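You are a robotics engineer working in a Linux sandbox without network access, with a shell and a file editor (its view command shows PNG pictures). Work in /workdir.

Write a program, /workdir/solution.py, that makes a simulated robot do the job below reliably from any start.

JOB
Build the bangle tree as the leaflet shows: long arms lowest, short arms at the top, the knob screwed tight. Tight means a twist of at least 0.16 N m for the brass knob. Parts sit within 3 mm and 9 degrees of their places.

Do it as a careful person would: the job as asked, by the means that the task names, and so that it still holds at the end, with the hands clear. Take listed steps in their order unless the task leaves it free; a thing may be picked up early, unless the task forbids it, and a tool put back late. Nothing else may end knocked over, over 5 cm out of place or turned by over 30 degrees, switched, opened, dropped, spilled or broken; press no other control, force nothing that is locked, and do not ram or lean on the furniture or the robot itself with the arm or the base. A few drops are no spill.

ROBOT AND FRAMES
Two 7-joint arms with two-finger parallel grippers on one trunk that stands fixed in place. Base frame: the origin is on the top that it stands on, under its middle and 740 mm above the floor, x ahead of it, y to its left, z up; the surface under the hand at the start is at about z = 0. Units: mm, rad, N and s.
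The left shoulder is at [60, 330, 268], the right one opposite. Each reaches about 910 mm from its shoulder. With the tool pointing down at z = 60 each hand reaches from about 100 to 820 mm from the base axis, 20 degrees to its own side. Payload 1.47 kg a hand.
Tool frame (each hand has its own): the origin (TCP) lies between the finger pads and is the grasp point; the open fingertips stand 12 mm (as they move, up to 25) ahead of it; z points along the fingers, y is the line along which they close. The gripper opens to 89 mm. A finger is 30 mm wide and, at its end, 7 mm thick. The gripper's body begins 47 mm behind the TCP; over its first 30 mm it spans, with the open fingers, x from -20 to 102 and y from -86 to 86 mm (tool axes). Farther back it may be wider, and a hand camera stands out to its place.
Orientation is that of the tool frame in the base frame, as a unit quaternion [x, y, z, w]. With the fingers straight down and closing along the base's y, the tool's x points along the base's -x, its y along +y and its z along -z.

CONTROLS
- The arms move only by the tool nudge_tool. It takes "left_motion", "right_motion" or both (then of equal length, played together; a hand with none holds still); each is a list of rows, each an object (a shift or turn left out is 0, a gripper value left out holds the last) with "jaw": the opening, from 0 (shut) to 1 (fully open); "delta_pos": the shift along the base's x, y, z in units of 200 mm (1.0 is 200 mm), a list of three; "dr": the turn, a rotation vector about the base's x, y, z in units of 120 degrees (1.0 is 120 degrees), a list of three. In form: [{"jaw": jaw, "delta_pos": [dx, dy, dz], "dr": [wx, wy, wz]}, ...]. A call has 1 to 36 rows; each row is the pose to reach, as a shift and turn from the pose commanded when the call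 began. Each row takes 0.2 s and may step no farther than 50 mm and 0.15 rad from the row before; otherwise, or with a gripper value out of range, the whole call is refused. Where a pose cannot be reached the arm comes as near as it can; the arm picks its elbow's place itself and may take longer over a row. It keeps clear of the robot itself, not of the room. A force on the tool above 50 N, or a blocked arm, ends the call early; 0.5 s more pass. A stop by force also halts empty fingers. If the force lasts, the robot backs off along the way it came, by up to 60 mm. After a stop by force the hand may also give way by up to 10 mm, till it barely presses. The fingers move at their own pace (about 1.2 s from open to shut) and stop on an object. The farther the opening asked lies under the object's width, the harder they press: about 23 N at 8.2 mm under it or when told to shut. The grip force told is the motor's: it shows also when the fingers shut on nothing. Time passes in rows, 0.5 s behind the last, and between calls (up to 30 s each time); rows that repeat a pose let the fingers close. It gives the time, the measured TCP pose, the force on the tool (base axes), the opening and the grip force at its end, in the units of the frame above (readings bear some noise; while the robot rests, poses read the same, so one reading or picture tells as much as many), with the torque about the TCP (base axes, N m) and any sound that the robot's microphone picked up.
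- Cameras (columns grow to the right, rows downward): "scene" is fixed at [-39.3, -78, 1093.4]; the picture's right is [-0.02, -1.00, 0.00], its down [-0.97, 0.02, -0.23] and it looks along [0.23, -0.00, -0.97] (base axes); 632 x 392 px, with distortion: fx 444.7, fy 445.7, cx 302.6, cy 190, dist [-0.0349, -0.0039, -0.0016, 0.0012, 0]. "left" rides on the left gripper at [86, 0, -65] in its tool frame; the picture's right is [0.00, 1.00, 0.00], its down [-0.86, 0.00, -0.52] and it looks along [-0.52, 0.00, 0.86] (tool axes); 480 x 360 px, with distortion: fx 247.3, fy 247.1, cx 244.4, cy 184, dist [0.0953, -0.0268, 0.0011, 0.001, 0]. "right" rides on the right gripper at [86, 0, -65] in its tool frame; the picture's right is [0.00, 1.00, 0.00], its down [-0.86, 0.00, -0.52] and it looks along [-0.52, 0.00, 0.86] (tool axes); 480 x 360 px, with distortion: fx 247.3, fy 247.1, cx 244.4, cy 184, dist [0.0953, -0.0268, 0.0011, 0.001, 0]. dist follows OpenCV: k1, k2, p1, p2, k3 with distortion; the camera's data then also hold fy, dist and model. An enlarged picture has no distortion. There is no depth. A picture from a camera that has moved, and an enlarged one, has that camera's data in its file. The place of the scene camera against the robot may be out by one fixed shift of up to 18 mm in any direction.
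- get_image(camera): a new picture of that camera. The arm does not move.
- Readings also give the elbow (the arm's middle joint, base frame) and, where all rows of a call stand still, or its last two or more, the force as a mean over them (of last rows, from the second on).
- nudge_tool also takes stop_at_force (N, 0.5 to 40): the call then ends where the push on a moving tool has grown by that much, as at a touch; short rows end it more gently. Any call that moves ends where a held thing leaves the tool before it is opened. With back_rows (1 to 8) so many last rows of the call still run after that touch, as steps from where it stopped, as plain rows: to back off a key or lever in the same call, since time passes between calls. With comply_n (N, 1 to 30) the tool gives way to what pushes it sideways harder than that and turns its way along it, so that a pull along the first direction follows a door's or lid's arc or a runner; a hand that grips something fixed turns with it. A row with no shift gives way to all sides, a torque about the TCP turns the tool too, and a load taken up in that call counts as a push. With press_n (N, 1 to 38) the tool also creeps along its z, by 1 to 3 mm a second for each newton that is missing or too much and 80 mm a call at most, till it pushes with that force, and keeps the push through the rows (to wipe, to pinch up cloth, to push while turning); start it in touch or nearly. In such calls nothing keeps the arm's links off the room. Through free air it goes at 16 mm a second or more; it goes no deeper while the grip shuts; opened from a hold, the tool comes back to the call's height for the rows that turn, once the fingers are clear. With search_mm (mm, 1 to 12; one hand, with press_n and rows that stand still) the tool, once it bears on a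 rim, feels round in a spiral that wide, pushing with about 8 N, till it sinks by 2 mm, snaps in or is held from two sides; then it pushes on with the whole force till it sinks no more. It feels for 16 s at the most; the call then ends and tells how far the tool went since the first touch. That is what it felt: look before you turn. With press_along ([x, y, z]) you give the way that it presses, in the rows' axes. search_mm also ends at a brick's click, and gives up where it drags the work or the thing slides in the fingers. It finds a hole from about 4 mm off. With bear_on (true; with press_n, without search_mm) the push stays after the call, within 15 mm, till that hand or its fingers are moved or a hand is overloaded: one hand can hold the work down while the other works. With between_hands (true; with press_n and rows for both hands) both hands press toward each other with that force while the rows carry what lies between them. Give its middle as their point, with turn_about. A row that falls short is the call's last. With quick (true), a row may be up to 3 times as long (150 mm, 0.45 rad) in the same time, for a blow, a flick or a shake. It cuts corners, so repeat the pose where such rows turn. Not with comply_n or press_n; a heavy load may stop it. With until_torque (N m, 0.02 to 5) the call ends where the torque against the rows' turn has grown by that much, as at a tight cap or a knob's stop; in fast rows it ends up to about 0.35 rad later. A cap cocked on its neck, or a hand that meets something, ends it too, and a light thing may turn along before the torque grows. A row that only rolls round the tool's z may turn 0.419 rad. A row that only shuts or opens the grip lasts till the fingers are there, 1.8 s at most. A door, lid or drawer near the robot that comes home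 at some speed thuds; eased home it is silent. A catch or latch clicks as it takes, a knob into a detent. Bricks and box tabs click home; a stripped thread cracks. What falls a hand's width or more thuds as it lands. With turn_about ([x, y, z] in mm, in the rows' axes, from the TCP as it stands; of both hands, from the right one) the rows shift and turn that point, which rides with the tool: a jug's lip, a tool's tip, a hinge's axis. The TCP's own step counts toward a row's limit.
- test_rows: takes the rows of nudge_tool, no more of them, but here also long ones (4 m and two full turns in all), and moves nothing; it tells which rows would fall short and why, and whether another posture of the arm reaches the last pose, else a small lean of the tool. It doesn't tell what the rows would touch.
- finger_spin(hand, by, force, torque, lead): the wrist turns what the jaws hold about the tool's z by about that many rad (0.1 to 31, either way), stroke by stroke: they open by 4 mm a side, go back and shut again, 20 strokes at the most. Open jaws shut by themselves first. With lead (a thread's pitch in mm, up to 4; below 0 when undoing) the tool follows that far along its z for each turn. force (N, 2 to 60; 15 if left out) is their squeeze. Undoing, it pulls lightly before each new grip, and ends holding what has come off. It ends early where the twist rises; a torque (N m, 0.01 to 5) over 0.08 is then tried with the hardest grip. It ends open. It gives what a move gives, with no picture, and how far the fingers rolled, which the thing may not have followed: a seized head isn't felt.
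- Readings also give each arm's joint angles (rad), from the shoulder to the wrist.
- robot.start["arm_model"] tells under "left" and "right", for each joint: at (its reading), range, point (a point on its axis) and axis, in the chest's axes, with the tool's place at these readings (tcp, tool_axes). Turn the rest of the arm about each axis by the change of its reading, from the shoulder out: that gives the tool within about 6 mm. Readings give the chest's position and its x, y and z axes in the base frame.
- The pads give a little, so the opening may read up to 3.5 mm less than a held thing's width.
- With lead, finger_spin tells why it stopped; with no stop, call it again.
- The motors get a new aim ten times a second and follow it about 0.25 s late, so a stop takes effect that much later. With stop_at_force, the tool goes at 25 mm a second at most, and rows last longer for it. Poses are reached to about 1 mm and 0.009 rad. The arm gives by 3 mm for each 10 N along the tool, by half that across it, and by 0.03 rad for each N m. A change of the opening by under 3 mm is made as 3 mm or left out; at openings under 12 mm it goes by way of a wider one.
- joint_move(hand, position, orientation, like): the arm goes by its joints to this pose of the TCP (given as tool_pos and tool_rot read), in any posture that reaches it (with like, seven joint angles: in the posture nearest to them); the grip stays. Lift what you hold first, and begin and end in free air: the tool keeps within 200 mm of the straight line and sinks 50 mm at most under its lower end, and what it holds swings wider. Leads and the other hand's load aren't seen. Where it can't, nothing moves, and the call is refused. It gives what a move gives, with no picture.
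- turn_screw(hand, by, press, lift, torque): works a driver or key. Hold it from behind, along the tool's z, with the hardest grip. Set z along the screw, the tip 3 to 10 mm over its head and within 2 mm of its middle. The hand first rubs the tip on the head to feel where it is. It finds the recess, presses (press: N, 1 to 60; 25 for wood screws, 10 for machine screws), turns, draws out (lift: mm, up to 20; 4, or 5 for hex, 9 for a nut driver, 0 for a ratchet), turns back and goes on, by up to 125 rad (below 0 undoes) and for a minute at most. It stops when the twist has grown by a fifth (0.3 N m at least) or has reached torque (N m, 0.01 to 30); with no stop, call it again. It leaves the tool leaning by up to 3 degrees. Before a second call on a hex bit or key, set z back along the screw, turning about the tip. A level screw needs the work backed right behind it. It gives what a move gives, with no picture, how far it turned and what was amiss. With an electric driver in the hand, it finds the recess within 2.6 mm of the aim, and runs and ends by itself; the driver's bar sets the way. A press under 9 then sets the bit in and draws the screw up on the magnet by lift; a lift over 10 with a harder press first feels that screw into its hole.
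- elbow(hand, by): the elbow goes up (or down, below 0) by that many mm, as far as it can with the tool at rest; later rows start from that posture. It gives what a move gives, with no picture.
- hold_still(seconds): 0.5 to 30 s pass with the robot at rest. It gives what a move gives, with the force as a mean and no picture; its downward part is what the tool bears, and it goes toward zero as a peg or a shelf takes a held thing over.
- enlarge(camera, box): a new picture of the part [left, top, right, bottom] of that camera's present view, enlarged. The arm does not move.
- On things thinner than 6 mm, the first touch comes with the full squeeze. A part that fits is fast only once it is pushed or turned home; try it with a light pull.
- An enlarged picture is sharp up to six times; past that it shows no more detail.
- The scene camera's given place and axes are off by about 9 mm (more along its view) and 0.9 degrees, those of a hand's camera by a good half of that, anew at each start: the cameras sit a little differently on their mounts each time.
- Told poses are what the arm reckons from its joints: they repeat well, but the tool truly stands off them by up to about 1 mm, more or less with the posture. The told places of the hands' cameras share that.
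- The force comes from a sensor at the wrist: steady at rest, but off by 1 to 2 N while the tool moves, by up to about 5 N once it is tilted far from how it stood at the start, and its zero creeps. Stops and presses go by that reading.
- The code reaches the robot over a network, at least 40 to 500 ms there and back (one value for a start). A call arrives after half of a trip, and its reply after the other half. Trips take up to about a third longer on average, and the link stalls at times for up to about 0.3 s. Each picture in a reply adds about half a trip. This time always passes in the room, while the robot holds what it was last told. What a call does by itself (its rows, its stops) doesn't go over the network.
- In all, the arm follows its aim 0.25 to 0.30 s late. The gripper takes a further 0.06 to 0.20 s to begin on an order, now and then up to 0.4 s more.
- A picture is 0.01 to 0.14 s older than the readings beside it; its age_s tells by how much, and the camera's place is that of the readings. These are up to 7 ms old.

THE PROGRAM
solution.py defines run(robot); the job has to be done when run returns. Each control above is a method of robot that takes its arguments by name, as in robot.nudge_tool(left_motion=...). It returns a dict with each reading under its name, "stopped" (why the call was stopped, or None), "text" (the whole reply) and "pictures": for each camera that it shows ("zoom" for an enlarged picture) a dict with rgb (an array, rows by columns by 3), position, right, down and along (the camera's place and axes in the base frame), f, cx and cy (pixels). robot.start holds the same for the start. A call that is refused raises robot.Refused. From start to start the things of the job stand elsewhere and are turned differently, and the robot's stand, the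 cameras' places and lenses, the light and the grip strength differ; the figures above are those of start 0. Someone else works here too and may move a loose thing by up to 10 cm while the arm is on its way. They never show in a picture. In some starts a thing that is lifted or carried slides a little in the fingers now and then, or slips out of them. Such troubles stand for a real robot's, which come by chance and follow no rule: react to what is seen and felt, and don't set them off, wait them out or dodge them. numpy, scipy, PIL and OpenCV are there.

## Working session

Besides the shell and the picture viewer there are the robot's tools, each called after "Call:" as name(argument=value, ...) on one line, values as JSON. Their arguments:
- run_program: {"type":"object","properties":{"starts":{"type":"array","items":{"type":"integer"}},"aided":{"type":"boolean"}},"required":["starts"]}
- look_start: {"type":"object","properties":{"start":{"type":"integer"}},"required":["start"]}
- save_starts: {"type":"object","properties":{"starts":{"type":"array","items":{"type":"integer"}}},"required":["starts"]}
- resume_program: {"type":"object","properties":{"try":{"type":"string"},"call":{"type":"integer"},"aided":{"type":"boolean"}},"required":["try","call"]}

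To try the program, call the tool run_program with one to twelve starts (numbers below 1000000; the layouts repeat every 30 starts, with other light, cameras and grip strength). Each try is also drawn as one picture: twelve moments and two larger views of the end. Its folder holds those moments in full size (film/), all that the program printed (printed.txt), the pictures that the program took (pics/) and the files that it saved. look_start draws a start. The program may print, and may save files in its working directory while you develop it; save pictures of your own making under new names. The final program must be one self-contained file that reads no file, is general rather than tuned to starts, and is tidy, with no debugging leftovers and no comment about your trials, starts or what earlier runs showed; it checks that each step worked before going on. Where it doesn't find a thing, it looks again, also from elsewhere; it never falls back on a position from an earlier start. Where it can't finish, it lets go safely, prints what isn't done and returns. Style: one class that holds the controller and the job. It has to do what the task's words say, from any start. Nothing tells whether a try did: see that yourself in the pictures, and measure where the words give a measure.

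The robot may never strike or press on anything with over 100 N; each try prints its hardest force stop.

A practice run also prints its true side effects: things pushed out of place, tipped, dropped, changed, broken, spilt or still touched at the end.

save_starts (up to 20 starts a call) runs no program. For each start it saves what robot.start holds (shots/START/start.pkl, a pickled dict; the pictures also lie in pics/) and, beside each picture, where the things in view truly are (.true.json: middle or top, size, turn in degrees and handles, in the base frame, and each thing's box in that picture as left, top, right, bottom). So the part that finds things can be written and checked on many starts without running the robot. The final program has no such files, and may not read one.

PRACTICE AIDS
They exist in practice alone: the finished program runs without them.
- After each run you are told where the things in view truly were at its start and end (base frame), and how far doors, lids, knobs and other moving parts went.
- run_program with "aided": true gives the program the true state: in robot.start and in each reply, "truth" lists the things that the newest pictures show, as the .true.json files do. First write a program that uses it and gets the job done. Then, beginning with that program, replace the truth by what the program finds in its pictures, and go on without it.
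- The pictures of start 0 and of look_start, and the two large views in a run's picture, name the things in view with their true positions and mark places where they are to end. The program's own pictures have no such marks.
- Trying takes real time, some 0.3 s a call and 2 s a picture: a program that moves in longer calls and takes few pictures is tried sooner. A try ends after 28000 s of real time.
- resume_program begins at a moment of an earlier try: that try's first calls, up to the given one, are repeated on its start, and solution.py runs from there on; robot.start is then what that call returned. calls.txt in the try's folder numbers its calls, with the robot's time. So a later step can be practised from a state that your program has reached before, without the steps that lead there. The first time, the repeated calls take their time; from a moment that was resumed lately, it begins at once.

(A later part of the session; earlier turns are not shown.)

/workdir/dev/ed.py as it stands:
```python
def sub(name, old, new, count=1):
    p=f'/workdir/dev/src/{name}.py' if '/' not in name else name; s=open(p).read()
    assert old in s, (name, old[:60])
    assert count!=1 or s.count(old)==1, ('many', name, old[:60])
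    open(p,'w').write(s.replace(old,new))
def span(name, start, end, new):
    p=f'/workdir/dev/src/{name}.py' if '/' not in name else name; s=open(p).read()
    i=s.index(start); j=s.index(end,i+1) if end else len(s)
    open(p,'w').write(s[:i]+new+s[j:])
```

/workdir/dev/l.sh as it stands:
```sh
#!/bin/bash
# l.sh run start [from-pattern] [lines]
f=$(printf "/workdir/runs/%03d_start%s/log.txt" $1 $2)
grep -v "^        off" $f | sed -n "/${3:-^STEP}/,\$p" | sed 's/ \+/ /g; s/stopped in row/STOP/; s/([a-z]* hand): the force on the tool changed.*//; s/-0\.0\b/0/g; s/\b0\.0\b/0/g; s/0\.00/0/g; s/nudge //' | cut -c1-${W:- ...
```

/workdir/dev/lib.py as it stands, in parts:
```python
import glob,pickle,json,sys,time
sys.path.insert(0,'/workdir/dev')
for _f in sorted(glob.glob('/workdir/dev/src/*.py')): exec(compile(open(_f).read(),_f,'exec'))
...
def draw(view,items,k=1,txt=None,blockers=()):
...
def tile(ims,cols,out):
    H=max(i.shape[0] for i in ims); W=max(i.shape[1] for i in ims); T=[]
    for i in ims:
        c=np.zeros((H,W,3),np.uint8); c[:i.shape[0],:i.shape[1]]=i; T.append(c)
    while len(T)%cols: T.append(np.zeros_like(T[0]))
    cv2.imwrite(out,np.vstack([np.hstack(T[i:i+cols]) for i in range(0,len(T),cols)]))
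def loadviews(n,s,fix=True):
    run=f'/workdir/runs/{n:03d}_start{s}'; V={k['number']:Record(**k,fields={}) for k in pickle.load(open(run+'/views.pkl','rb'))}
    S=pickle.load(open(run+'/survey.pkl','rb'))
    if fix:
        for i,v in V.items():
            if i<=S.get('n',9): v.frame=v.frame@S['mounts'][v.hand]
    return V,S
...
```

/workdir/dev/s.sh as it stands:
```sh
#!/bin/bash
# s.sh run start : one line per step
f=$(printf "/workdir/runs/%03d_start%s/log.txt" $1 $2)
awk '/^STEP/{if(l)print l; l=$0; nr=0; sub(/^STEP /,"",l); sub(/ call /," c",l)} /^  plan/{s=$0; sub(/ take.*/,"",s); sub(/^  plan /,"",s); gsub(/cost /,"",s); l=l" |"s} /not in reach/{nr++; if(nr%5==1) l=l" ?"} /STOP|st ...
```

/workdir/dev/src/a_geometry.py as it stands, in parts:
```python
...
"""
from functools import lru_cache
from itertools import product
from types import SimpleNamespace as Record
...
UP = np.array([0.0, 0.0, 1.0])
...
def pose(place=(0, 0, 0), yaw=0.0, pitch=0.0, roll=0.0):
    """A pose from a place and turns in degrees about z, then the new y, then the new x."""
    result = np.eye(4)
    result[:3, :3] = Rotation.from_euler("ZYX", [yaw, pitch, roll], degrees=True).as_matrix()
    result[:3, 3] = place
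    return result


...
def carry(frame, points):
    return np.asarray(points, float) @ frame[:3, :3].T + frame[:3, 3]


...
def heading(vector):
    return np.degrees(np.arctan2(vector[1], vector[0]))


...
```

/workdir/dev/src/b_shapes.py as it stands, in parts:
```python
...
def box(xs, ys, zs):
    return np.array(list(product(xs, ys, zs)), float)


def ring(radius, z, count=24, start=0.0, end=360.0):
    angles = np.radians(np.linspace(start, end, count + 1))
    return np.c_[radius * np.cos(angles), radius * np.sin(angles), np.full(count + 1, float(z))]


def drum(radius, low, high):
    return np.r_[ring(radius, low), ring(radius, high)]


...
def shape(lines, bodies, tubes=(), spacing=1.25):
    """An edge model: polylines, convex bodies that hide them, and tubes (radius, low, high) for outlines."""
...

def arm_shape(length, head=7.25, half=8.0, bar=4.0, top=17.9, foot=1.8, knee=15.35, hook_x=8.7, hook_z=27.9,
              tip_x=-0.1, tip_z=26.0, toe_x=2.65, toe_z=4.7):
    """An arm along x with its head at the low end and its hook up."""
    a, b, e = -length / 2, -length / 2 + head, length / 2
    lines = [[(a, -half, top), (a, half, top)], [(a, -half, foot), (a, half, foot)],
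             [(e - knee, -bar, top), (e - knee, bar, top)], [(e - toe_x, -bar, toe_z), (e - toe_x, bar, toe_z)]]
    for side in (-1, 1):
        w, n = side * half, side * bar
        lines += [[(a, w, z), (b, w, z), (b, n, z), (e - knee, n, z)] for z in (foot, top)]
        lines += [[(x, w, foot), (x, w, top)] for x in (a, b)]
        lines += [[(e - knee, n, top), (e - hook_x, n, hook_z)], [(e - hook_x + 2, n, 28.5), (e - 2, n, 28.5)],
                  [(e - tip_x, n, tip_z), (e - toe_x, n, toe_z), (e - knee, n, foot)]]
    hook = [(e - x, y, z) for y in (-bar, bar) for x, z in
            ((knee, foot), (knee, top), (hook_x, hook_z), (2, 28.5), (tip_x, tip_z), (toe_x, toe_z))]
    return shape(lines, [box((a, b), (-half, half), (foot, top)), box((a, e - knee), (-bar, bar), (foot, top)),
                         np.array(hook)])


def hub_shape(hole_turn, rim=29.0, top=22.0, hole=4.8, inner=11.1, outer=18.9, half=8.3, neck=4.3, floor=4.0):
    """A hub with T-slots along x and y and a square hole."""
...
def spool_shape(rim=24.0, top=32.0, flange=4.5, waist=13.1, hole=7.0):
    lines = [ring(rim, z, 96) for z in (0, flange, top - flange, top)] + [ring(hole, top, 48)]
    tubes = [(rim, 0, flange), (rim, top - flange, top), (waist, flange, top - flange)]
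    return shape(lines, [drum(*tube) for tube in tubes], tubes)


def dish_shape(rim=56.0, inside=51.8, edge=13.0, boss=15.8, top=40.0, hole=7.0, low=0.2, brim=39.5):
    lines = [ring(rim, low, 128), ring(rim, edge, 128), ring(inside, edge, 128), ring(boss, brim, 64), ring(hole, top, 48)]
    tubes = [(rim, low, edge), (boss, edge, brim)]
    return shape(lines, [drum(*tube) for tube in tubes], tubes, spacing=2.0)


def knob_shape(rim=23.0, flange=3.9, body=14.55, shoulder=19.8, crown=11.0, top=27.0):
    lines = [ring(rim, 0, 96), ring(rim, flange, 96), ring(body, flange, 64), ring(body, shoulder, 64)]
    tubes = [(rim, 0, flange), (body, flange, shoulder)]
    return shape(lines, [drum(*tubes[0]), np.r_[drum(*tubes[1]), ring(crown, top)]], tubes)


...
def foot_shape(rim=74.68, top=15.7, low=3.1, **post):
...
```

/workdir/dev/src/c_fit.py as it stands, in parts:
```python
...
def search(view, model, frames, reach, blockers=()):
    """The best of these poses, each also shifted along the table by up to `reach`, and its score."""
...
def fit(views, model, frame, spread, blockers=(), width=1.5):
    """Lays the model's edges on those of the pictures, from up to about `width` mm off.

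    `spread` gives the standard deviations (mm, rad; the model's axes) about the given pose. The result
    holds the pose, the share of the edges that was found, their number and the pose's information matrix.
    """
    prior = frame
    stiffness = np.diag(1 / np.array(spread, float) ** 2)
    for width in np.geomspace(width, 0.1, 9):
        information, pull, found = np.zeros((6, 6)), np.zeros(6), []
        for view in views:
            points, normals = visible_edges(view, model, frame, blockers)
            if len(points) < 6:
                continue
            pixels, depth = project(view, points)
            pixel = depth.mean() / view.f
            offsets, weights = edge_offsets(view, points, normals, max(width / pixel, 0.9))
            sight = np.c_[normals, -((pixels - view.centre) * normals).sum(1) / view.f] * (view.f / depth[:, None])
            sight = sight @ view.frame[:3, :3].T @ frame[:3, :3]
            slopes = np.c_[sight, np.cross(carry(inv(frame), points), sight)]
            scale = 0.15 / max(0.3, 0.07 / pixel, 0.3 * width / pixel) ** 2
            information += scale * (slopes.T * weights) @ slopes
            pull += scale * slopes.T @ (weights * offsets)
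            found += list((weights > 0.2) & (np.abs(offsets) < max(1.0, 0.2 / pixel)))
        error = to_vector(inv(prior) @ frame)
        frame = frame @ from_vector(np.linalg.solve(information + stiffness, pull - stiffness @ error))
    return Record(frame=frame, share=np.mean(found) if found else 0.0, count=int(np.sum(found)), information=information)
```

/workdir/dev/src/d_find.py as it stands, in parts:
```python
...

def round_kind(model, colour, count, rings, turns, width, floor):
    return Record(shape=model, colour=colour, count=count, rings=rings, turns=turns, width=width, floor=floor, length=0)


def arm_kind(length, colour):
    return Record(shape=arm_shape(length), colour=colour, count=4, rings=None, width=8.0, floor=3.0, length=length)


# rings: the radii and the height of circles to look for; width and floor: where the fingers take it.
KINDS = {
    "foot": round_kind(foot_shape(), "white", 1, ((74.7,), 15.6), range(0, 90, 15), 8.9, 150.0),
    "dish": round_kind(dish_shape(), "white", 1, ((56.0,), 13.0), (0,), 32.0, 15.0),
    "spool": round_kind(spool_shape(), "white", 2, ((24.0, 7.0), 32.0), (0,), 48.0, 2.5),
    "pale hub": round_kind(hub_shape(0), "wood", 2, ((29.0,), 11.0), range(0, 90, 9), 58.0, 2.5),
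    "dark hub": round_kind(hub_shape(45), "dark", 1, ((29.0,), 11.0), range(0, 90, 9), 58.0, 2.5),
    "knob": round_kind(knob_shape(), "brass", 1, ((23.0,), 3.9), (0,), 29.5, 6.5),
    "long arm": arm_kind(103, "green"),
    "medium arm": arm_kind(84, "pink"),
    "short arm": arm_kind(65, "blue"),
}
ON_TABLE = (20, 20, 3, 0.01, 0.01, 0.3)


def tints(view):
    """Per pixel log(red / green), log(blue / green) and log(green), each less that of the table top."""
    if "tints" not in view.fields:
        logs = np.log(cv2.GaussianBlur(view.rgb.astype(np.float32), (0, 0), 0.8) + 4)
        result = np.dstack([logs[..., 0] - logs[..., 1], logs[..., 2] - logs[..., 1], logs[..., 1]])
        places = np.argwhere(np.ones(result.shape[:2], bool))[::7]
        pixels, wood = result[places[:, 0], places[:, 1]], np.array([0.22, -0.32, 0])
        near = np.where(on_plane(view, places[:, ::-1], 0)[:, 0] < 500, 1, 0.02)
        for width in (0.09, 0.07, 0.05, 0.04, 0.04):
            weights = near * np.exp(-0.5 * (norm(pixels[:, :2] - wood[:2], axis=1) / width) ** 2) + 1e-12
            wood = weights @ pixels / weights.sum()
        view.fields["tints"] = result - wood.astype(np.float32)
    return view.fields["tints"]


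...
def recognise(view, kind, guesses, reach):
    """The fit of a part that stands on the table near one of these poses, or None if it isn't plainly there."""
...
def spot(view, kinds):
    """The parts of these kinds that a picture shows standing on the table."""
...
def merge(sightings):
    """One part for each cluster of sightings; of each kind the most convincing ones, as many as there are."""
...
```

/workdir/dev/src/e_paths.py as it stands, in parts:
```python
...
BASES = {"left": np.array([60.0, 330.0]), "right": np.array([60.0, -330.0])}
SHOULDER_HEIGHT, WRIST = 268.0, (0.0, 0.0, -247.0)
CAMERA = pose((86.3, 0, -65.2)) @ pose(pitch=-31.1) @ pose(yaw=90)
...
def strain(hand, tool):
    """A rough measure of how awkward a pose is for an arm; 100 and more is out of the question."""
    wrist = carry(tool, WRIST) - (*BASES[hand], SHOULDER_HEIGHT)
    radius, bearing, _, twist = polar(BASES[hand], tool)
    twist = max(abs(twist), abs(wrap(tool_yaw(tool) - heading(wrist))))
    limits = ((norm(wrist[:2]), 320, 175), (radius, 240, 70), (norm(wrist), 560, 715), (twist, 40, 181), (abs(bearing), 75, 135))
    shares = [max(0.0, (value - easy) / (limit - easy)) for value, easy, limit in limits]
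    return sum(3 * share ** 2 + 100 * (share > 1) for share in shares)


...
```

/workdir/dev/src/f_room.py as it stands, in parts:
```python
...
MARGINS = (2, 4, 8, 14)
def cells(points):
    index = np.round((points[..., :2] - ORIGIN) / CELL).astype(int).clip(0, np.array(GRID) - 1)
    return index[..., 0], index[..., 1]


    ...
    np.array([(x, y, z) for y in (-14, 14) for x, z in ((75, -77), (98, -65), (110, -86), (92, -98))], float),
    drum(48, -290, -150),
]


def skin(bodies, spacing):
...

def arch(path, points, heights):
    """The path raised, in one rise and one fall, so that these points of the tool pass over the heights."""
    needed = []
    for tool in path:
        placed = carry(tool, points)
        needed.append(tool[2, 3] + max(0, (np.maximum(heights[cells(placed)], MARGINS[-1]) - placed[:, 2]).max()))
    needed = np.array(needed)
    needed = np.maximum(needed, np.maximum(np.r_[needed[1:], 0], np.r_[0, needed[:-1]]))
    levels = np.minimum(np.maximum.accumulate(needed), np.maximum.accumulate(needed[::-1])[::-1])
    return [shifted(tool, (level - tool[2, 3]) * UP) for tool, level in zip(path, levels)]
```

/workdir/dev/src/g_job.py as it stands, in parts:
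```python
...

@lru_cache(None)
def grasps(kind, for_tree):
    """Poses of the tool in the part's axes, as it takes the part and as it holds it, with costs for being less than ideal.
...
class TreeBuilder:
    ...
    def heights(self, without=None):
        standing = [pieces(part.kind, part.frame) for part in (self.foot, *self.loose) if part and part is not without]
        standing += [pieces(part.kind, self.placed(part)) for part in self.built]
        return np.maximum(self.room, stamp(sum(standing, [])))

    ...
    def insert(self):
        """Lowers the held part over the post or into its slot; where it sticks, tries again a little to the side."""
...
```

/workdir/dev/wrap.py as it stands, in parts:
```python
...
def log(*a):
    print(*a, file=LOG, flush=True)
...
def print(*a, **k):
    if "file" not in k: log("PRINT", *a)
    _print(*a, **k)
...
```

```bash
cd /workdir; W=235 dev/l.sh 24 16 "STEP 11 medium arm t 1224" 60 | grep -A5 -m1 "has shifted"; echo; W=150 dev/l.sh 24 4 "STEP 5 long arm t 869" 60 | grep -B7 -A6 -m1 "met something"; W=150 dev/l.sh 24 9 "STEP 0 - t 124" 100 | grep -B8 -A9 -m1 "foot isn"
```

```text
PRINT Setback: the medium arm has shifted in the fingers
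 t1272.9 l 6 [311.6 -175.2 270.8|34.1 2.4 -179.9] F [ 0.4 -0.5 -0.7] o 7.9 j3 0.9 j7 1.9 e 519 
PRINT Setback: there is no place to put the medium arm down
PRINT Setback: there is no place to put the medium arm down
PRINT Setback: there is no place to put the medium arm down
PRINT Setback: there is no place to put the medium arm down

 t892.9 l 1 [357.2 180.9 32.0|-38.8 -29.9 180.0] F [ 0.3 -1. -0.4] o 8.1 j3 0.8 j7 -2.7 e 561 
PRINT Setback: there is no way past the camera's pole
 t895.5 l 8 [356.9 181.7 269.5|-38.8 -29.8 179.9] F [ 0.5 -1.1 -0.2] o 8.1 j3 0.4 j7 -0.8 e 469 
 t899.4 l 12 [359.0 -117.2 242.9|-83.8 -29.9 -180.0] F [ 0.3 -1. -0.4] o 8.1 j3 0.8 j7 -1.0 e 563 
 t907.5 l 36 [358.8 -117.3 66.4|-83.8 -29.9 -180.0] F [ 0.4 -1. -0.7] o 8.1 j3 0.7 j7 -1.0 e 520 
 t909.0 l 3 [359.8 -116.6 51.9|-83.8 -29.9 -180.0] F [ 0.2 -0.9 -0.6] o 8.1 j3 0.7 j7 -1.0 e 512 
 t912.7 l 12 [367.3 -115.1 54.6|-84.3 -30.5 -178.9] F [ 0.6 -1.1 -0.4] o 8.1 j3 0.7 j7 -1.0 e 512 the left forearm leant on something, up to 56 N|hard
PRINT Setback: the long arm met something on the table
 t915.2 l 8 [367.2 -114.9 270.4|-84.3 -30.5 -178.9] F [ 0.4 -1.2 -0.2] o 8.1 j3 0.9 j7 -1.0 e 563 hardest press of base, trunk or arm so far: 55 N|sto
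 t918.8 l 11 [438.3 -118.8 242.9|-39.1 -29.9 -179.9] F [ 0.6 -0.7 -0.3] o 8.1 j3 0.9 j7 0.5 e 554 hardest press of base, trunk or arm so far: 55 N|sto
 t926.9 l 36 [437.5 -118.0 65.8|-38.8 -30.0 -179.9] F [ 0.3 -0.7 -0.1] o 8.1 j3 0.4 j7 1.3 e 504 hardest press of base, trunk or arm so far: 55 N|stop
 t928.4 l 3 [437.9 -118.6 52.1|-38.8 -30.0 -179.9] F [ 0.6 -0.9 -0.2] o 8.1 j3 0.4 j7 1.3 e 498 hardest press of base, trunk or arm so far: 55 N|stops
 t932.1 l 12 [438.0 -118.7 31.6|-38.8 -30.0 -179.9] F [ 0.3 -0.7 0.4] o 8.1 j3 0.3 j7 1.4 e 487 hardest press of base, trunk or arm so far: 55 N|stops
 t933.6 l 1 [438.0 -118.6 31.5|-38.8 -30.0 -179.9] F [ 0.5 -0.7 -0.3] o 16.8 j3 0.3 j7 1.4 e 487 hardest press of base, trunk or arm so far: 55 N|stop
 t189.3 r 8 [228.0 -341.5 178.0|15.2 31.8 -179.8] F [ 0.1 0.1 -0.2] o 22.9 j3 0.6 j7 -0.5 e 530 
 t190.7 r 1 [228.1 -341.5 178.0|15.2 31.8 -179.8] F [-0.1 0.6 -0.2] o 9.2 j3 0.6 j7 -0.5 e 530 
 t193.0 r 8 [359.8 -490.9 187.9|15.2 31.6 -179.7] F [-0.1 0. -9. ] o 8.8 j3 0.5 j7 -0.5 e 562 
 t196.4 r 14 [360.2 -490.7 178.7|15.2 31.7 -179.8] F [ 0.4 0.3 -6.8] o 8.8 j3 0.5 j7 -0.5 e 561 STOP 14 
 t197.4 r 1 [359.6 -490.8 178.7|15.0 32.0 179.8] F [-0.3 0.2 -0.1] o 18.7 j3 0.5 j7 -0.4 e 561 
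 t198.7 r 3 [359.2 -490.6 208.8|15.0 32.0 179.8] F [-0.3 -0.1 -0.2] o 18.7 j3 0.5 j7 -0.5 e 563 
 t202.7 r 16 [316.5 -520.1 259.3|40.5 -31.0 179.8] F [ 0.2 -0.9 0.1] o 18.7 j3 -0.3 j7 -1.8 e 543 
 fit [20, 21] ['foot'] share 0.05 n 12 (-0.22 0.07 -0|0.01 0.01 -1.82) [355.7 -490.1 0|119.3 0 0]
PRINT Setback: the foot isn't where it was
 t206.4 r 1 [317.7 -518.6 270.0|40.4 -31.0 -179.9] F [ 0. -1. 0.1] o 18.7 j3 -0.3 j7 -1.8 e 542 
 t207.4 r 1 [317.7 -518.6 270.0|40.4 -31.0 -179.9] F [ 0. -1.1 0. ] o 13.7 j3 -0.3 j7 -1.8 e 542 
 t209.7 r 7 [327.9 -527.8 239.7|59.8 -30.9 -180.0] F [ 0.3 -1. 0.3] o 13.7 j3 -0.4 j7 -2.1 e 560 
 fit [22] ['foot'] share 0.12 n 21 (1.66 -0.57 0.47|-0.60 -0.14 -9.40) [350.9 -486.6 0.5|95.7 -0.2 -0.6]
 fit [22] ['foot'] share 0.92 n 391 (0.27 0 -0.85|0.59 -1.93 14.40) [292.4 -417.2 -0.8|119.5 -2.0 0.3]
 t213.3 r 7 [272.3 -451.9 259.2|59.9 -31.0 179.7] F [ 0.4 -0.9 0.3] o 13.7 j3 -0.3 j7 -2.0 e 520 
 fit [23, 24] ['foot'] share 0.99 n 215 (0.23 0.04 -0.11|0.01 -0.03 -0.44) [292.6 -417.5 -0.1|105.0 0 0]
 t218.3 r 7 [298.1 -554.0 239.7|59.9 -31.0 -179.8] F [ 0.2 -0.9 0.2] o 13.7 j3 -0.4 j7 -2.2 e 561 
STEP 0 - t 219.4 call 112
```

```bash
cd /workdir; python3 - <<'EOF'
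import pickle,glob,numpy as np
np.set_printoptions(precision=2,suppress=True,linewidth=150)
f=sorted(glob.glob('shots/*/start.pkl'))[0]; S=pickle.load(open(f,'rb')); print(f)
m=S['arm_model']['right']
print(m.keys() if isinstance(m,dict) else type(m))
for k,v in m.items():
    if isinstance(v,list) and isinstance(v[0],dict):
        for j in v: print(j)
    else: print(k,v)
EOF
ls runs/024_start4 | grep -v "^v[0-9]" | head -20; grep -n "forearm" runs/024_start4/*.txt | head -3 | cut -c1-420; grep -l "leant" runs/*/log.txt
```

```text
shots/0/start.pkl
dict_keys(['at', 'range', 'point', 'axis', 'slides', 'tcp', 'tool_axes'])
at [1.30114, -0.74979, -0.71332, 2.13401, -0.46286, 1.61478, -2.42828]
range [[-3.05433, 3.05433], [-2.02458, 2.05949], [-3.05433, 3.05433], [-0.05236, 3.15905], [-3.05433, 3.05433], [-1.65806, 3.10669], [-3.05433, 3.05433]]
point [[60.0, -330.0, 0.0], [60.0, -330.0, 0.0], [6.8, -522.5, 214.5], [47.7, -503.6, 241.5], [326.5, -307.6, 326.2], [326.5, -307.6, 326.2], [384.0, -257.8, 229.3]]
axis [[0.0, 0.0, 1.0], [-0.9639, 0.2664, 0.0], [-0.1815, -0.6568, 0.7319], [-0.6014, 0.663, 0.4459], [0.7548, 0.6544, 0.045], [-0.6551, 0.7556, -0.0002], [0.0009, 0.0005, -1.0]]
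slides [False, False, False, False, False, False, False]
tcp [384.1, -257.7, 79.5]
tool_axes [[-1.0, -0.001, -0.0009], [-0.001, 1.0, 0.0005], [0.0009, 0.0005, -1.0]]
calls.txt
film
film.png
log.txt
pics
printed.txt
solution.py
states
survey.pkl
views.pkl
runs/024_start4/log.txt:383:    t912.7 l nudge 12 [367.3 -115.1 54.6|-84.3 -30.5 -178.9] F [ 0.6 -1.1 -0.4] o 8.1 j3 0.7 j7 -1.0 e 512 the left forearm leant on something, up to 56 N|hardest press of base, trunk or arm so far: 55 N|stops so far: 1|stopped in row 10 (left hand): the arm was blocked (forearm on something outside)
runs/024_start4/log.txt
```

```bash
cd /workdir; W=140 dev/l.sh 24 3 "STEP 9 medium arm t 847" 400 | grep "fit\|plan\|PRINT\|STEP\|o 7\.[0-9].*XX" | head -34
```

```text
STEP 9 medium arm t 847.5 call 510
 plan medium arm right tree cost 2.5 take [390.7 -246.7 26.7|89.5 0 180.0] give [192.5 -573.2 141.2|-62.1 0 180.0]
 fit [101] ['medium arm'] share 0.54 n 134 (-0.08 -0.31 0.06|0.03 0 0.04) [391.0 -236.1 0.1|-90.5 0 0]
PRINT Setback: the medium arm isn't where it was
 fit [102] ['foot'] share 0.87 n 141 (-0.82 -0.58 -0.97|-0.07 0.06 0.95) [220.8 -626.0 -1.0|-15.5 0.1 -0.1]
 fit [103, 104] [] share 0.84 n 964 (-0.10 -0.01 -0.08|-0 0.01 -0.69) [220.7 -626.0 -0.1|-16.2 0 0]
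STEP 9 medium arm t 872.9 call 532
 plan medium arm right tree cost 2.7 take [390.2 -245.4 27.2|89.8 0 180.0] give [168.3 -654.1 141.2|28.2 0 180.0]
 fit [106] ['medium arm'] share 0.52 n 133 (-0.03 0.10 -0.87|0.08 0 -0.21) [390.8 -240.9 -0.9|-90.4 0 0.1]
PRINT Setback: the medium arm isn't where it was
 fit [107] ['foot'] share 0.87 n 140 (0.07 0.08 -0.78|-0.07 0.11 1.42) [220.7 -625.9 -0.8|-14.8 0.1 -0.1]
 fit [108, 109] [] share 0.86 n 974 (-0.13 -0.07 -0.05|-0.01 0.02 0.49) [220.6 -626.0 -0.1|-16.3 0 0]
STEP 9 medium arm t 908.9 call 558
 plan medium arm right tree cost 4.8 take [176.8 -235.6 31.4|3.5 24.0 180.0] give [281.7 -593.3 145.4|28.1 24.0 180.0]
 fit [112] ['medium arm'] share 0.92 n 261 (2.98 -0.14 1.75|-0.09 -0.01 0.03) [161.4 -237.0 1.8|3.5 0 -0.1]
 fit [113] [] share 0.74 n 700 (0.33 -0.24 0.87|0.14 -0.15 2.68) [220.8 -626.3 0.9|-13.6 -0.2 0.1]
 fit [114] ['medium arm'] share 0.77 n 36 (-0 -0.28 0.06|-0 -0.44 0) [241.5 -552.5 153.4|27.8 -0.1 0.1]
 fit [115] ['medium arm'] share 0.94 n 44 (-0 -0.02 -0.11|-0.01 -0.14 0.01) [294.1 -650.1 154.7|28.3 -0.6 0]
 fit [114, 115] ['dark hub'] share 0.82 n 736 (0.30 -0.38 1.18|-0.06 0.28 0.35) [220.4 -626.4 111.2|-61.5 0.3 -0.1]
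 fit [116] ['medium arm'] share 0.89 n 42 (0 -0.02 0.05|-0 0.09 0.01) [267.8 -600.8 134.2|28.3 0.2 0.3]
 fit [117] ['medium arm'] share 0.73 n 35 (-0 -0.01 0.03|-0 0.08 0.01) [242.1 -551.6 154.4|28.3 -0.2 0]
 fit [118] ['medium arm'] share 0.94 n 45 (0 -0 0.06|-0 0.08 0.01) [293.3 -650.1 153.9|28.1 0.2 -0.1]
 fit [117, 118] ['dark hub'] share 0.82 n 736 (0.65 -0.46 1.11|-0.09 0.21 0.35) [220.5 -626.8 111.1|-61.5 0.2 -0.1]
 fit [119] ['medium arm'] share 0.90 n 43 (-0 0 0.01|-0 0.04 0.01) [267.2 -602.1 134.4|28.6 0.1 0.4]
 fit [120] ['medium arm'] share 0.75 n 36 (-0 -0.02 -0.01|-0 -0.01 0.01) [241.6 -552.4 154.0|28.0 0 0]
 fit [121] ['medium arm'] share 0.90 n 43 (0 -0.01 0.03|-0 0.06 0.01) [294.1 -649.7 154.2|28.3 0 -0.3]
 fit [120, 121] ['dark hub'] share 0.82 n 745 (0.65 -0.29 1.25|-0 0.22 0.24) [220.6 -626.7 111.2|-61.6 0.2 0]
 fit [122] ['medium arm'] share 0.90 n 43 (-0.01 0.03 -0.96|-0 -0.42 0.01) [269.0 -600.6 126.0|28.4 -0.5 0.2]
PRINT Setback: the medium arm doesn't go into its place
 fit [123] ['foot'] share 0.78 n 125 (0 -0.40 0.05|0.01 0.16 -7.94) [220.5 -626.4 0.1|-24.2 0.2 0]
 fit [124, 125] [] share 0.80 n 901 (0.65 0.01 0.06|-0.11 -0.06 -0.43) [220.3 -625.5 0.1|-16.7 -0.1 -0.1]
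STEP 9 medium arm t 1019.6 call 644
 plan medium arm right tree cost 1.5 take [344.6 -235.3 27.2|48.5 0 180.0] give [272.8 -597.9 141.2|27.8 0 180.0]
 fit [127] ['medium arm'] share 0.96 n 250 (0.18 0.22 0.17|-0.04 -0.02 -0.16) [339.1 -241.6 0.2|48.3 0 0]
```

```bash
cd /workdir; grep -c "out of reach, approached" runs/02[34]_*/log.txt | tr '\n' ' '; echo; grep -h -A1 "out of reach, approached" runs/02[0-4]_*/log.txt | grep -v "other arm" | grep "out of reach" | sed 's/ \+/ /g' | cut -c1-260 | head; python3 - <<'EOF'
import re,glob,numpy as np
sh={}
for f in glob.glob('/workdir/runs/02[34]_*/log.txt'):
    L=open(f).read().split('\n'); 
    for i,l in enumerate(L):
        if l.startswith('  plan'):
            for m in L[i+1:i+5]:
                g=re.search(r"fit \[\d+\] \['(.*?)'\] share (\S+) n (\d+)",m)
                if g: sh.setdefault(g[1].split()[-1],[]).append(float(g[2])); break
for k,v in sh.items(): print(k,len(v),np.sort(v)[:9],np.median(v))
EOF
```

```text
runs/023_start0/log.txt:0 runs/023_start16/log.txt:0 runs/023_start2/log.txt:0 runs/023_start9/log.txt:0 runs/024_start13/log.txt:1 runs/024_start16/log.txt:0 runs/024_start2/log.txt:12 runs/024_start29/log.txt:0 runs/024_start3/log.txt:12 runs/024_start4/log.txt:0 runs/024_start8/log.txt:0 runs/024_start9/log.txt:0 
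 t2122.3 r nudge 11 [469.8 151.6 352.6|21.9 0.2 -179.9] F [ 0. -0.3 -0.1] o 16.6 j3 -0.6 j7 0.4 e 419 right hand out of reach, approached as far as the arm can: row 9 (row 9: the arm is stretched; short by 10.0 mm and 0.0 rad)
arm 187 [0.09 0.23 0.52 0.54 0.58 0.67 0.68 0.68 0.73] 0.95
dish 14 [0.09 0.86 0.91 0.92 0.92 0.92 0.93 0.94 0.94] 0.935
hub 26 [0.84 0.86 0.86 0.87 0.87 0.88 0.88 0.89 0.89] 0.895
spool 19 [0.83 0.85 0.86 0.87 0.87 0.87 0.88 0.88 0.89] 0.9
knob 5 [0.79 0.8  0.81 0.83 0.86] 0.81
foot 7 [0.92 0.93 0.94 0.95 0.95 0.95 0.96] 0.95
```

```bash
cd /workdir; W=230 dev/s.sh 24 13 | tail -2; grep -B12 "out of reach, approached" runs/024_start13/log.txt | grep "plan\|PRINT\|STEP" | cut -c1-200; W=150 dev/s.sh 24 13 | head -8; grep -h -A6 "^  plan" runs/02[34]_*/log.txt | grep -B3 "arm'\] share 0.\(58\|67\|68\|73\)" | grep "plan\|fit" | sed 's/ \+/ /g' | cut -c1-130 | head
```

```text
10 medium arm t 1966.0 c1009 |medium arm right tree 2.1 s !!the medium arm has shifted in the fingers
10 medium arm t 2059.4 c1056 |medium arm right tree 2.1 !!the medium arm has shifted in the fingers s !!Not done; not on the tree: medium arm, medium arm, spool, pale hub, short arm, short arm, short arm, short arm, knob
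PRINT Setback: the medium arm has shifted in the fingers
0 - t 0.0 c0
0 - t 139.4 c54 |spool right DETOUR 2.8 s |spool right DETOUR 4.0 s |knob right DETOUR 2.6 s |foot right DETOUR 0.9 s
0 dish t 260.0 c108 |dish right tree 1.4 s
1 pale hub t 314.5 c134 |pale hub right tree 1.5 s s !!the right hand was stopped: stopped in row 11 (right hand): the held thing left the tool; the c
1 pale hub t 363.2 c163 |pale hub right tree 1.3 s
2 long arm t 414.1 c189 |long arm right tree 1.6 s s s s
3 long arm t 495.8 c240 |long arm right tree 1.6
4 long arm t 551.4 c272 |long arm right tree 3.9 s s s
 plan long arm right tree cost 2.7 take [334.4 98.1 29.9|-4.8 12.0 180.0] give [286.7 -70.5 89.9|83.7 12.0 180.0]
 fit [64] ['long arm'] share 0.67 n 205 (0.04 -0.02 -0.18|0.01 -0.06 0.04) [335.3 97.7 -0.2|-4.8 -0.1 0.0]
 plan long arm right tree cost 1.6 take [355.2 58.3 29.9|3.9 12.0 180.0] give [342.1 -110.5 89.9|16.3 12.0 180.0]
 fit [100] ['long arm'] share 0.73 n 223 (-0.19 -0.02 -0.33|-0.00 -0.05 -0.25) [352.0 58.2 -0.3|3.6 -0.1 -0.0]
 plan long arm right tree cost 1.7 take [354.3 58.3 29.9|3.5 12.0 180.0] give [331.0 -168.4 89.9|-37.7 12.0 180.0]
 fit [107] ['long arm'] share 0.68 n 204 (0.14 -0.08 0.18|-0.00 -0.05 -0.02) [351.4 58.6 0.2|3.5 -0.1 -0.0]
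 plan long arm right tree cost 1.7 take [351.3 59.1 29.9|3.6 12.0 180.0] give [331.0 -168.6 89.9|-37.8 12.0 180.0]
 fit [138] ['long arm'] share 0.73 n 223 (0.01 0.16 0.03|-0.01 -0.06 0.16) [349.3 59.2 0.0|3.7 -0.1 -0.0]
 plan long arm right tree cost 1.6 take [351.5 60.1 29.9|3.7 12.0 180.0] give [310.1 -71.6 89.9|62.4 12.0 180.0]
 fit [152] ['long arm'] share 0.68 n 205 (-0.17 0.15 -0.40|-0.02 -0.05 0.04) [348.3 59.2 -0.4|3.8 -0.1 -0.0]
```

```bash
cd /workdir; cp -r dev/src dev/src_024; cat > /tmp/e1.py <<'EOF'
import sys; sys.path.insert(0,'/workdir/dev')
from ed import *
sub('a_geometry','from functools import lru_cache\n','from contextlib import suppress\nfrom functools import lru_cache\n')
# shapes: an arm in any resting pose
sub('b_shapes','''def arm_shape(length, head=7.25, half=8.0, bar=4.0, top=17.9, foot=1.8, knee=15.35, hook_x=8.7, hook_z=27.9,
              tip_x=-0.1, tip_z=26.0, toe_x=2.65, toe_z=4.7):
    """An arm along x with its head at the low end and its hook up."""''','''def arm_shape(length, rest, head=7.25, half=8.0, bar=4.0, top=17.9, foot=1.8, knee=15.35, hook_x=8.7, hook_z=27.9,
              tip_x=-0.1, tip_z=26.0, toe_x=2.65, toe_z=4.7):
    """An arm along x with its head at the low end and its hook up, then brought into the pose `rest`."""''')
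sub('b_shapes','''    return shape(lines, [box((a, b), (-half, half), (foot, top)), box((a, e - knee), (-bar, bar), (foot, top)),
                         np.array(hook)])''','''    bodies = [box((a, b), (-half, half), (foot, top)), box((a, e - knee), (-bar, bar), (foot, top)), hook]
    return shape([carry(rest, line) for line in lines], [carry(rest, body) for body in bodies])''')
sub('c_fit','''holds the pose, the share of the edges that was found, their number and the pose's information matrix.''',
 '''holds the pose, the number of edge points in sight and of those found, their ratio and the information matrix.''')
sub('c_fit','''    return Record(frame=frame, share=np.mean(found) if found else 0.0, count=int(np.sum(found)), information=information)''',
 '''    return Record(frame=frame, sighted=len(found), count=sum(found), share=sum(found) / max(len(found), 1), information=information)''')
span('d_find','def round_kind','ON_TABLE =','''def round_kind(model, colour, count, rings, turns, width, floor):
    return Record(shape=model, colour=colour, count=count, rings=rings, turns=turns, width=width, floor=floor, length=0, side=0)


def on_side(side):
    """The pose of an arm that is rolled onto the right (1) or left (-1) face of its head."""
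    return pose(8 * UP, roll=90 * side) @ pose(-9 * UP)


def arm_kind(length, colour, side=0):
    rest, width, floor = np.eye(4), 8.0, 3.0
    if side:
        heel = pose((7 - length / 2, 0, 0))
        rest, width, floor = heel @ pose(pitch=np.degrees(4 / (length - 7))) @ inv(heel) @ on_side(side), 18.0, 1.5
    return Record(shape=arm_shape(length, rest), colour=colour, count=4, rings=None, width=width, floor=floor,
                  length=length, side=side)


# rings: the radii and the height of circles to look for; width and floor: where the fingers take it.
PARTS = {
    "foot": round_kind(foot_shape(), "white", 1, ((74.7,), 15.6), range(0, 90, 15), 8.9, 150.0),
    "dish": round_kind(dish_shape(), "white", 1, ((56.0,), 13.0), (0,), 32.0, 15.0),
    "spool": round_kind(spool_shape(), "white", 2, ((24.0, 7.0), 32.0), (0,), 48.0, 2.5),
    "pale hub": round_kind(hub_shape(0), "wood", 2, ((29.0,), 11.0), range(0, 90, 9), 58.0, 2.5),
    "dark hub": round_kind(hub_shape(45), "dark", 1, ((29.0,), 11.0), range(0, 90, 9), 58.0, 2.5),
    "knob": round_kind(knob_shape(), "brass", 1, ((23.0,), 3.9), (0,), 29.5, 6.5),
    "long arm": arm_kind(103, "green"),
    "medium arm": arm_kind(84, "pink"),
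    "short arm": arm_kind(65, "blue"),
}
# An arm that has fallen over is a kind of its own.
KINDS = {**PARTS, **{f"{kind} on its {word} side": arm_kind(about.length, about.colour, side)
                     for kind, about in PARTS.items() if about.length for word, side in (("left", -1), ("right", 1))}}
''')
sub('d_find','''def tints(view):''','''def upright(kind):
    return kind.split(" on its ")[0]


def tints(view):''')
# wrist
sub('f_room','''@lru_cache(None)
def part_skin''','''def forearm_skin(hand, tool):
    """Points on the underside of the forearm's end, which stands off the tool's axis on the side of the elbow."""
    wrist = carry(tool, WRIST)
    back = np.r_[BASES[hand], ELBOW_HEIGHT] - wrist
    turn = heading(back @ tool[:3, :3])
    centres = [carry(tool @ pose(WRIST, turn + more), (76, 0, 0)) for more in (0, -30, 30)]
    centres += [centres[0] + length * back / norm(back) for length in (70, 140)]
    return np.vstack([HALF_BALL + centre for centre in centres])


@lru_cache(None)
def part_skin''')
sub('f_room','''    drum(48, -290, -150),
]
''','''    drum(48, -290, -150),
]
HALF_BALL = np.vstack([ring(56 * np.sin(angle), -56 * np.cos(angle), int(36 * np.sin(angle)) + 1) for angle in np.arange(9) / 5.1])
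''')
sub('e_paths','SHOULDER_HEIGHT, WRIST = 268.0, (0.0, 0.0, -247.0)','SHOULDER_HEIGHT, ELBOW_HEIGHT, WRIST = 268.0, 550.0, (0.0, 0.0, -247.0)')
span('f_room','def arch(','    needed = np.array(needed)','''def arch(path, skin_at, heights):
    """The path raised, in one rise and one fall, so that the points that move with the tool pass over the heights."""
    needed = []
    for tool in path:
        placed = skin_at(tool)
        needed.append(tool[2, 3] + max(0, (np.maximum(heights[cells(placed)], MARGINS[-1]) - placed[:, 2]).max()))
''')
sub('e_paths','''    limits = ((norm(wrist[:2]), 320, 175), (radius, 240, 70), (norm(wrist), 560, 715), (twist, 40, 181), (abs(bearing), 75, 135))
''','''    other = min(norm(carry(tool, point)[:2] - BASES[hand] * (1, -1)) for point in (WRIST, (0, 0, 0)))
    limits = ((norm(wrist[:2]), 320, 175), (radius, 240, 70), (norm(wrist), 560, 715), (twist, 40, 181),
              (abs(bearing), 75, 135), (other, 340, 200))
''')
EOF
python3 /tmp/e1.py; cat > /tmp/t.py <<'EOF'
exec(open('/workdir/dev/lib.py').read())
V,S=loadviews(24,3)
ims=[]
for n in (99,100,101,105,106):
    v=V[n]; kinds=[k for k in KINDS if upright(k)=='medium arm']
    t=time.time(); F=spot(v,kinds); print(n,'%.1fs'%(time.time()-t),[(f.kind[11:],f.frame[:2,3].round(0).tolist(),round(heading(f.frame[:,0])),round(f.merit,2)) for f in F])
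    if n in (100,101):
        ims.append(draw(v,[(KINDS[f.kind].shape,recognise(v,f.kind,[f.frame],2).frame) for f in merge(F)],k=2))
        if n==101: ims.append(draw(v,[],k=2))
tile(ims[-2:],2,'/workdir/pics/a.png')
EOF
python3 /tmp/t.py
```

```text
99 2.8s [('', [390.0, -245.0], -91, np.float64(0.43)), ('on its left side', [379.0, -242.0], 89, np.float64(0.48)), ('on its right side', [377.0, -242.0], 89, np.float64(0.66))]
100 1.0s [('on its left side', [380.0, -238.0], 89, np.float64(0.34)), ('on its right side', [378.0, -238.0], 89, np.float64(0.62))]
101 1.0s [('', [383.0, -236.0], -91, np.float64(0.24)), ('on its left side', [380.0, -238.0], 90, np.float64(0.35)), ('on its right side', [378.0, -238.0], 89, np.float64(0.6))]
105 2.9s [('', [390.0, -239.0], -90, np.float64(0.36)), ('', [157.0, -194.0], 1, np.float64(0.46)), ('', [164.0, -236.0], 4, np.float64(0.57)), ('on its left side', [379.0, -238.0], 90, np.float64(0.53)), ('on its left side', [146.0, -194.0], -179, np.float64(0.26)), ('on its left side', [151.0, -239.0], 1, np.float64(0.24)), ('on its right side', [377.0, -238.0], 89, np.float64(0.82)), ('on its right side', [163.0, -189.0], 2, np.float64(0.25))]
106 1.0s [('', [383.0, -235.0], -91, np.float64(0.22)), ('on its left side', [380.0, -238.0], 90, np.float64(0.34)), ('on its right side', [378.0, -238.0], 90, np.float64(0.58))]
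```

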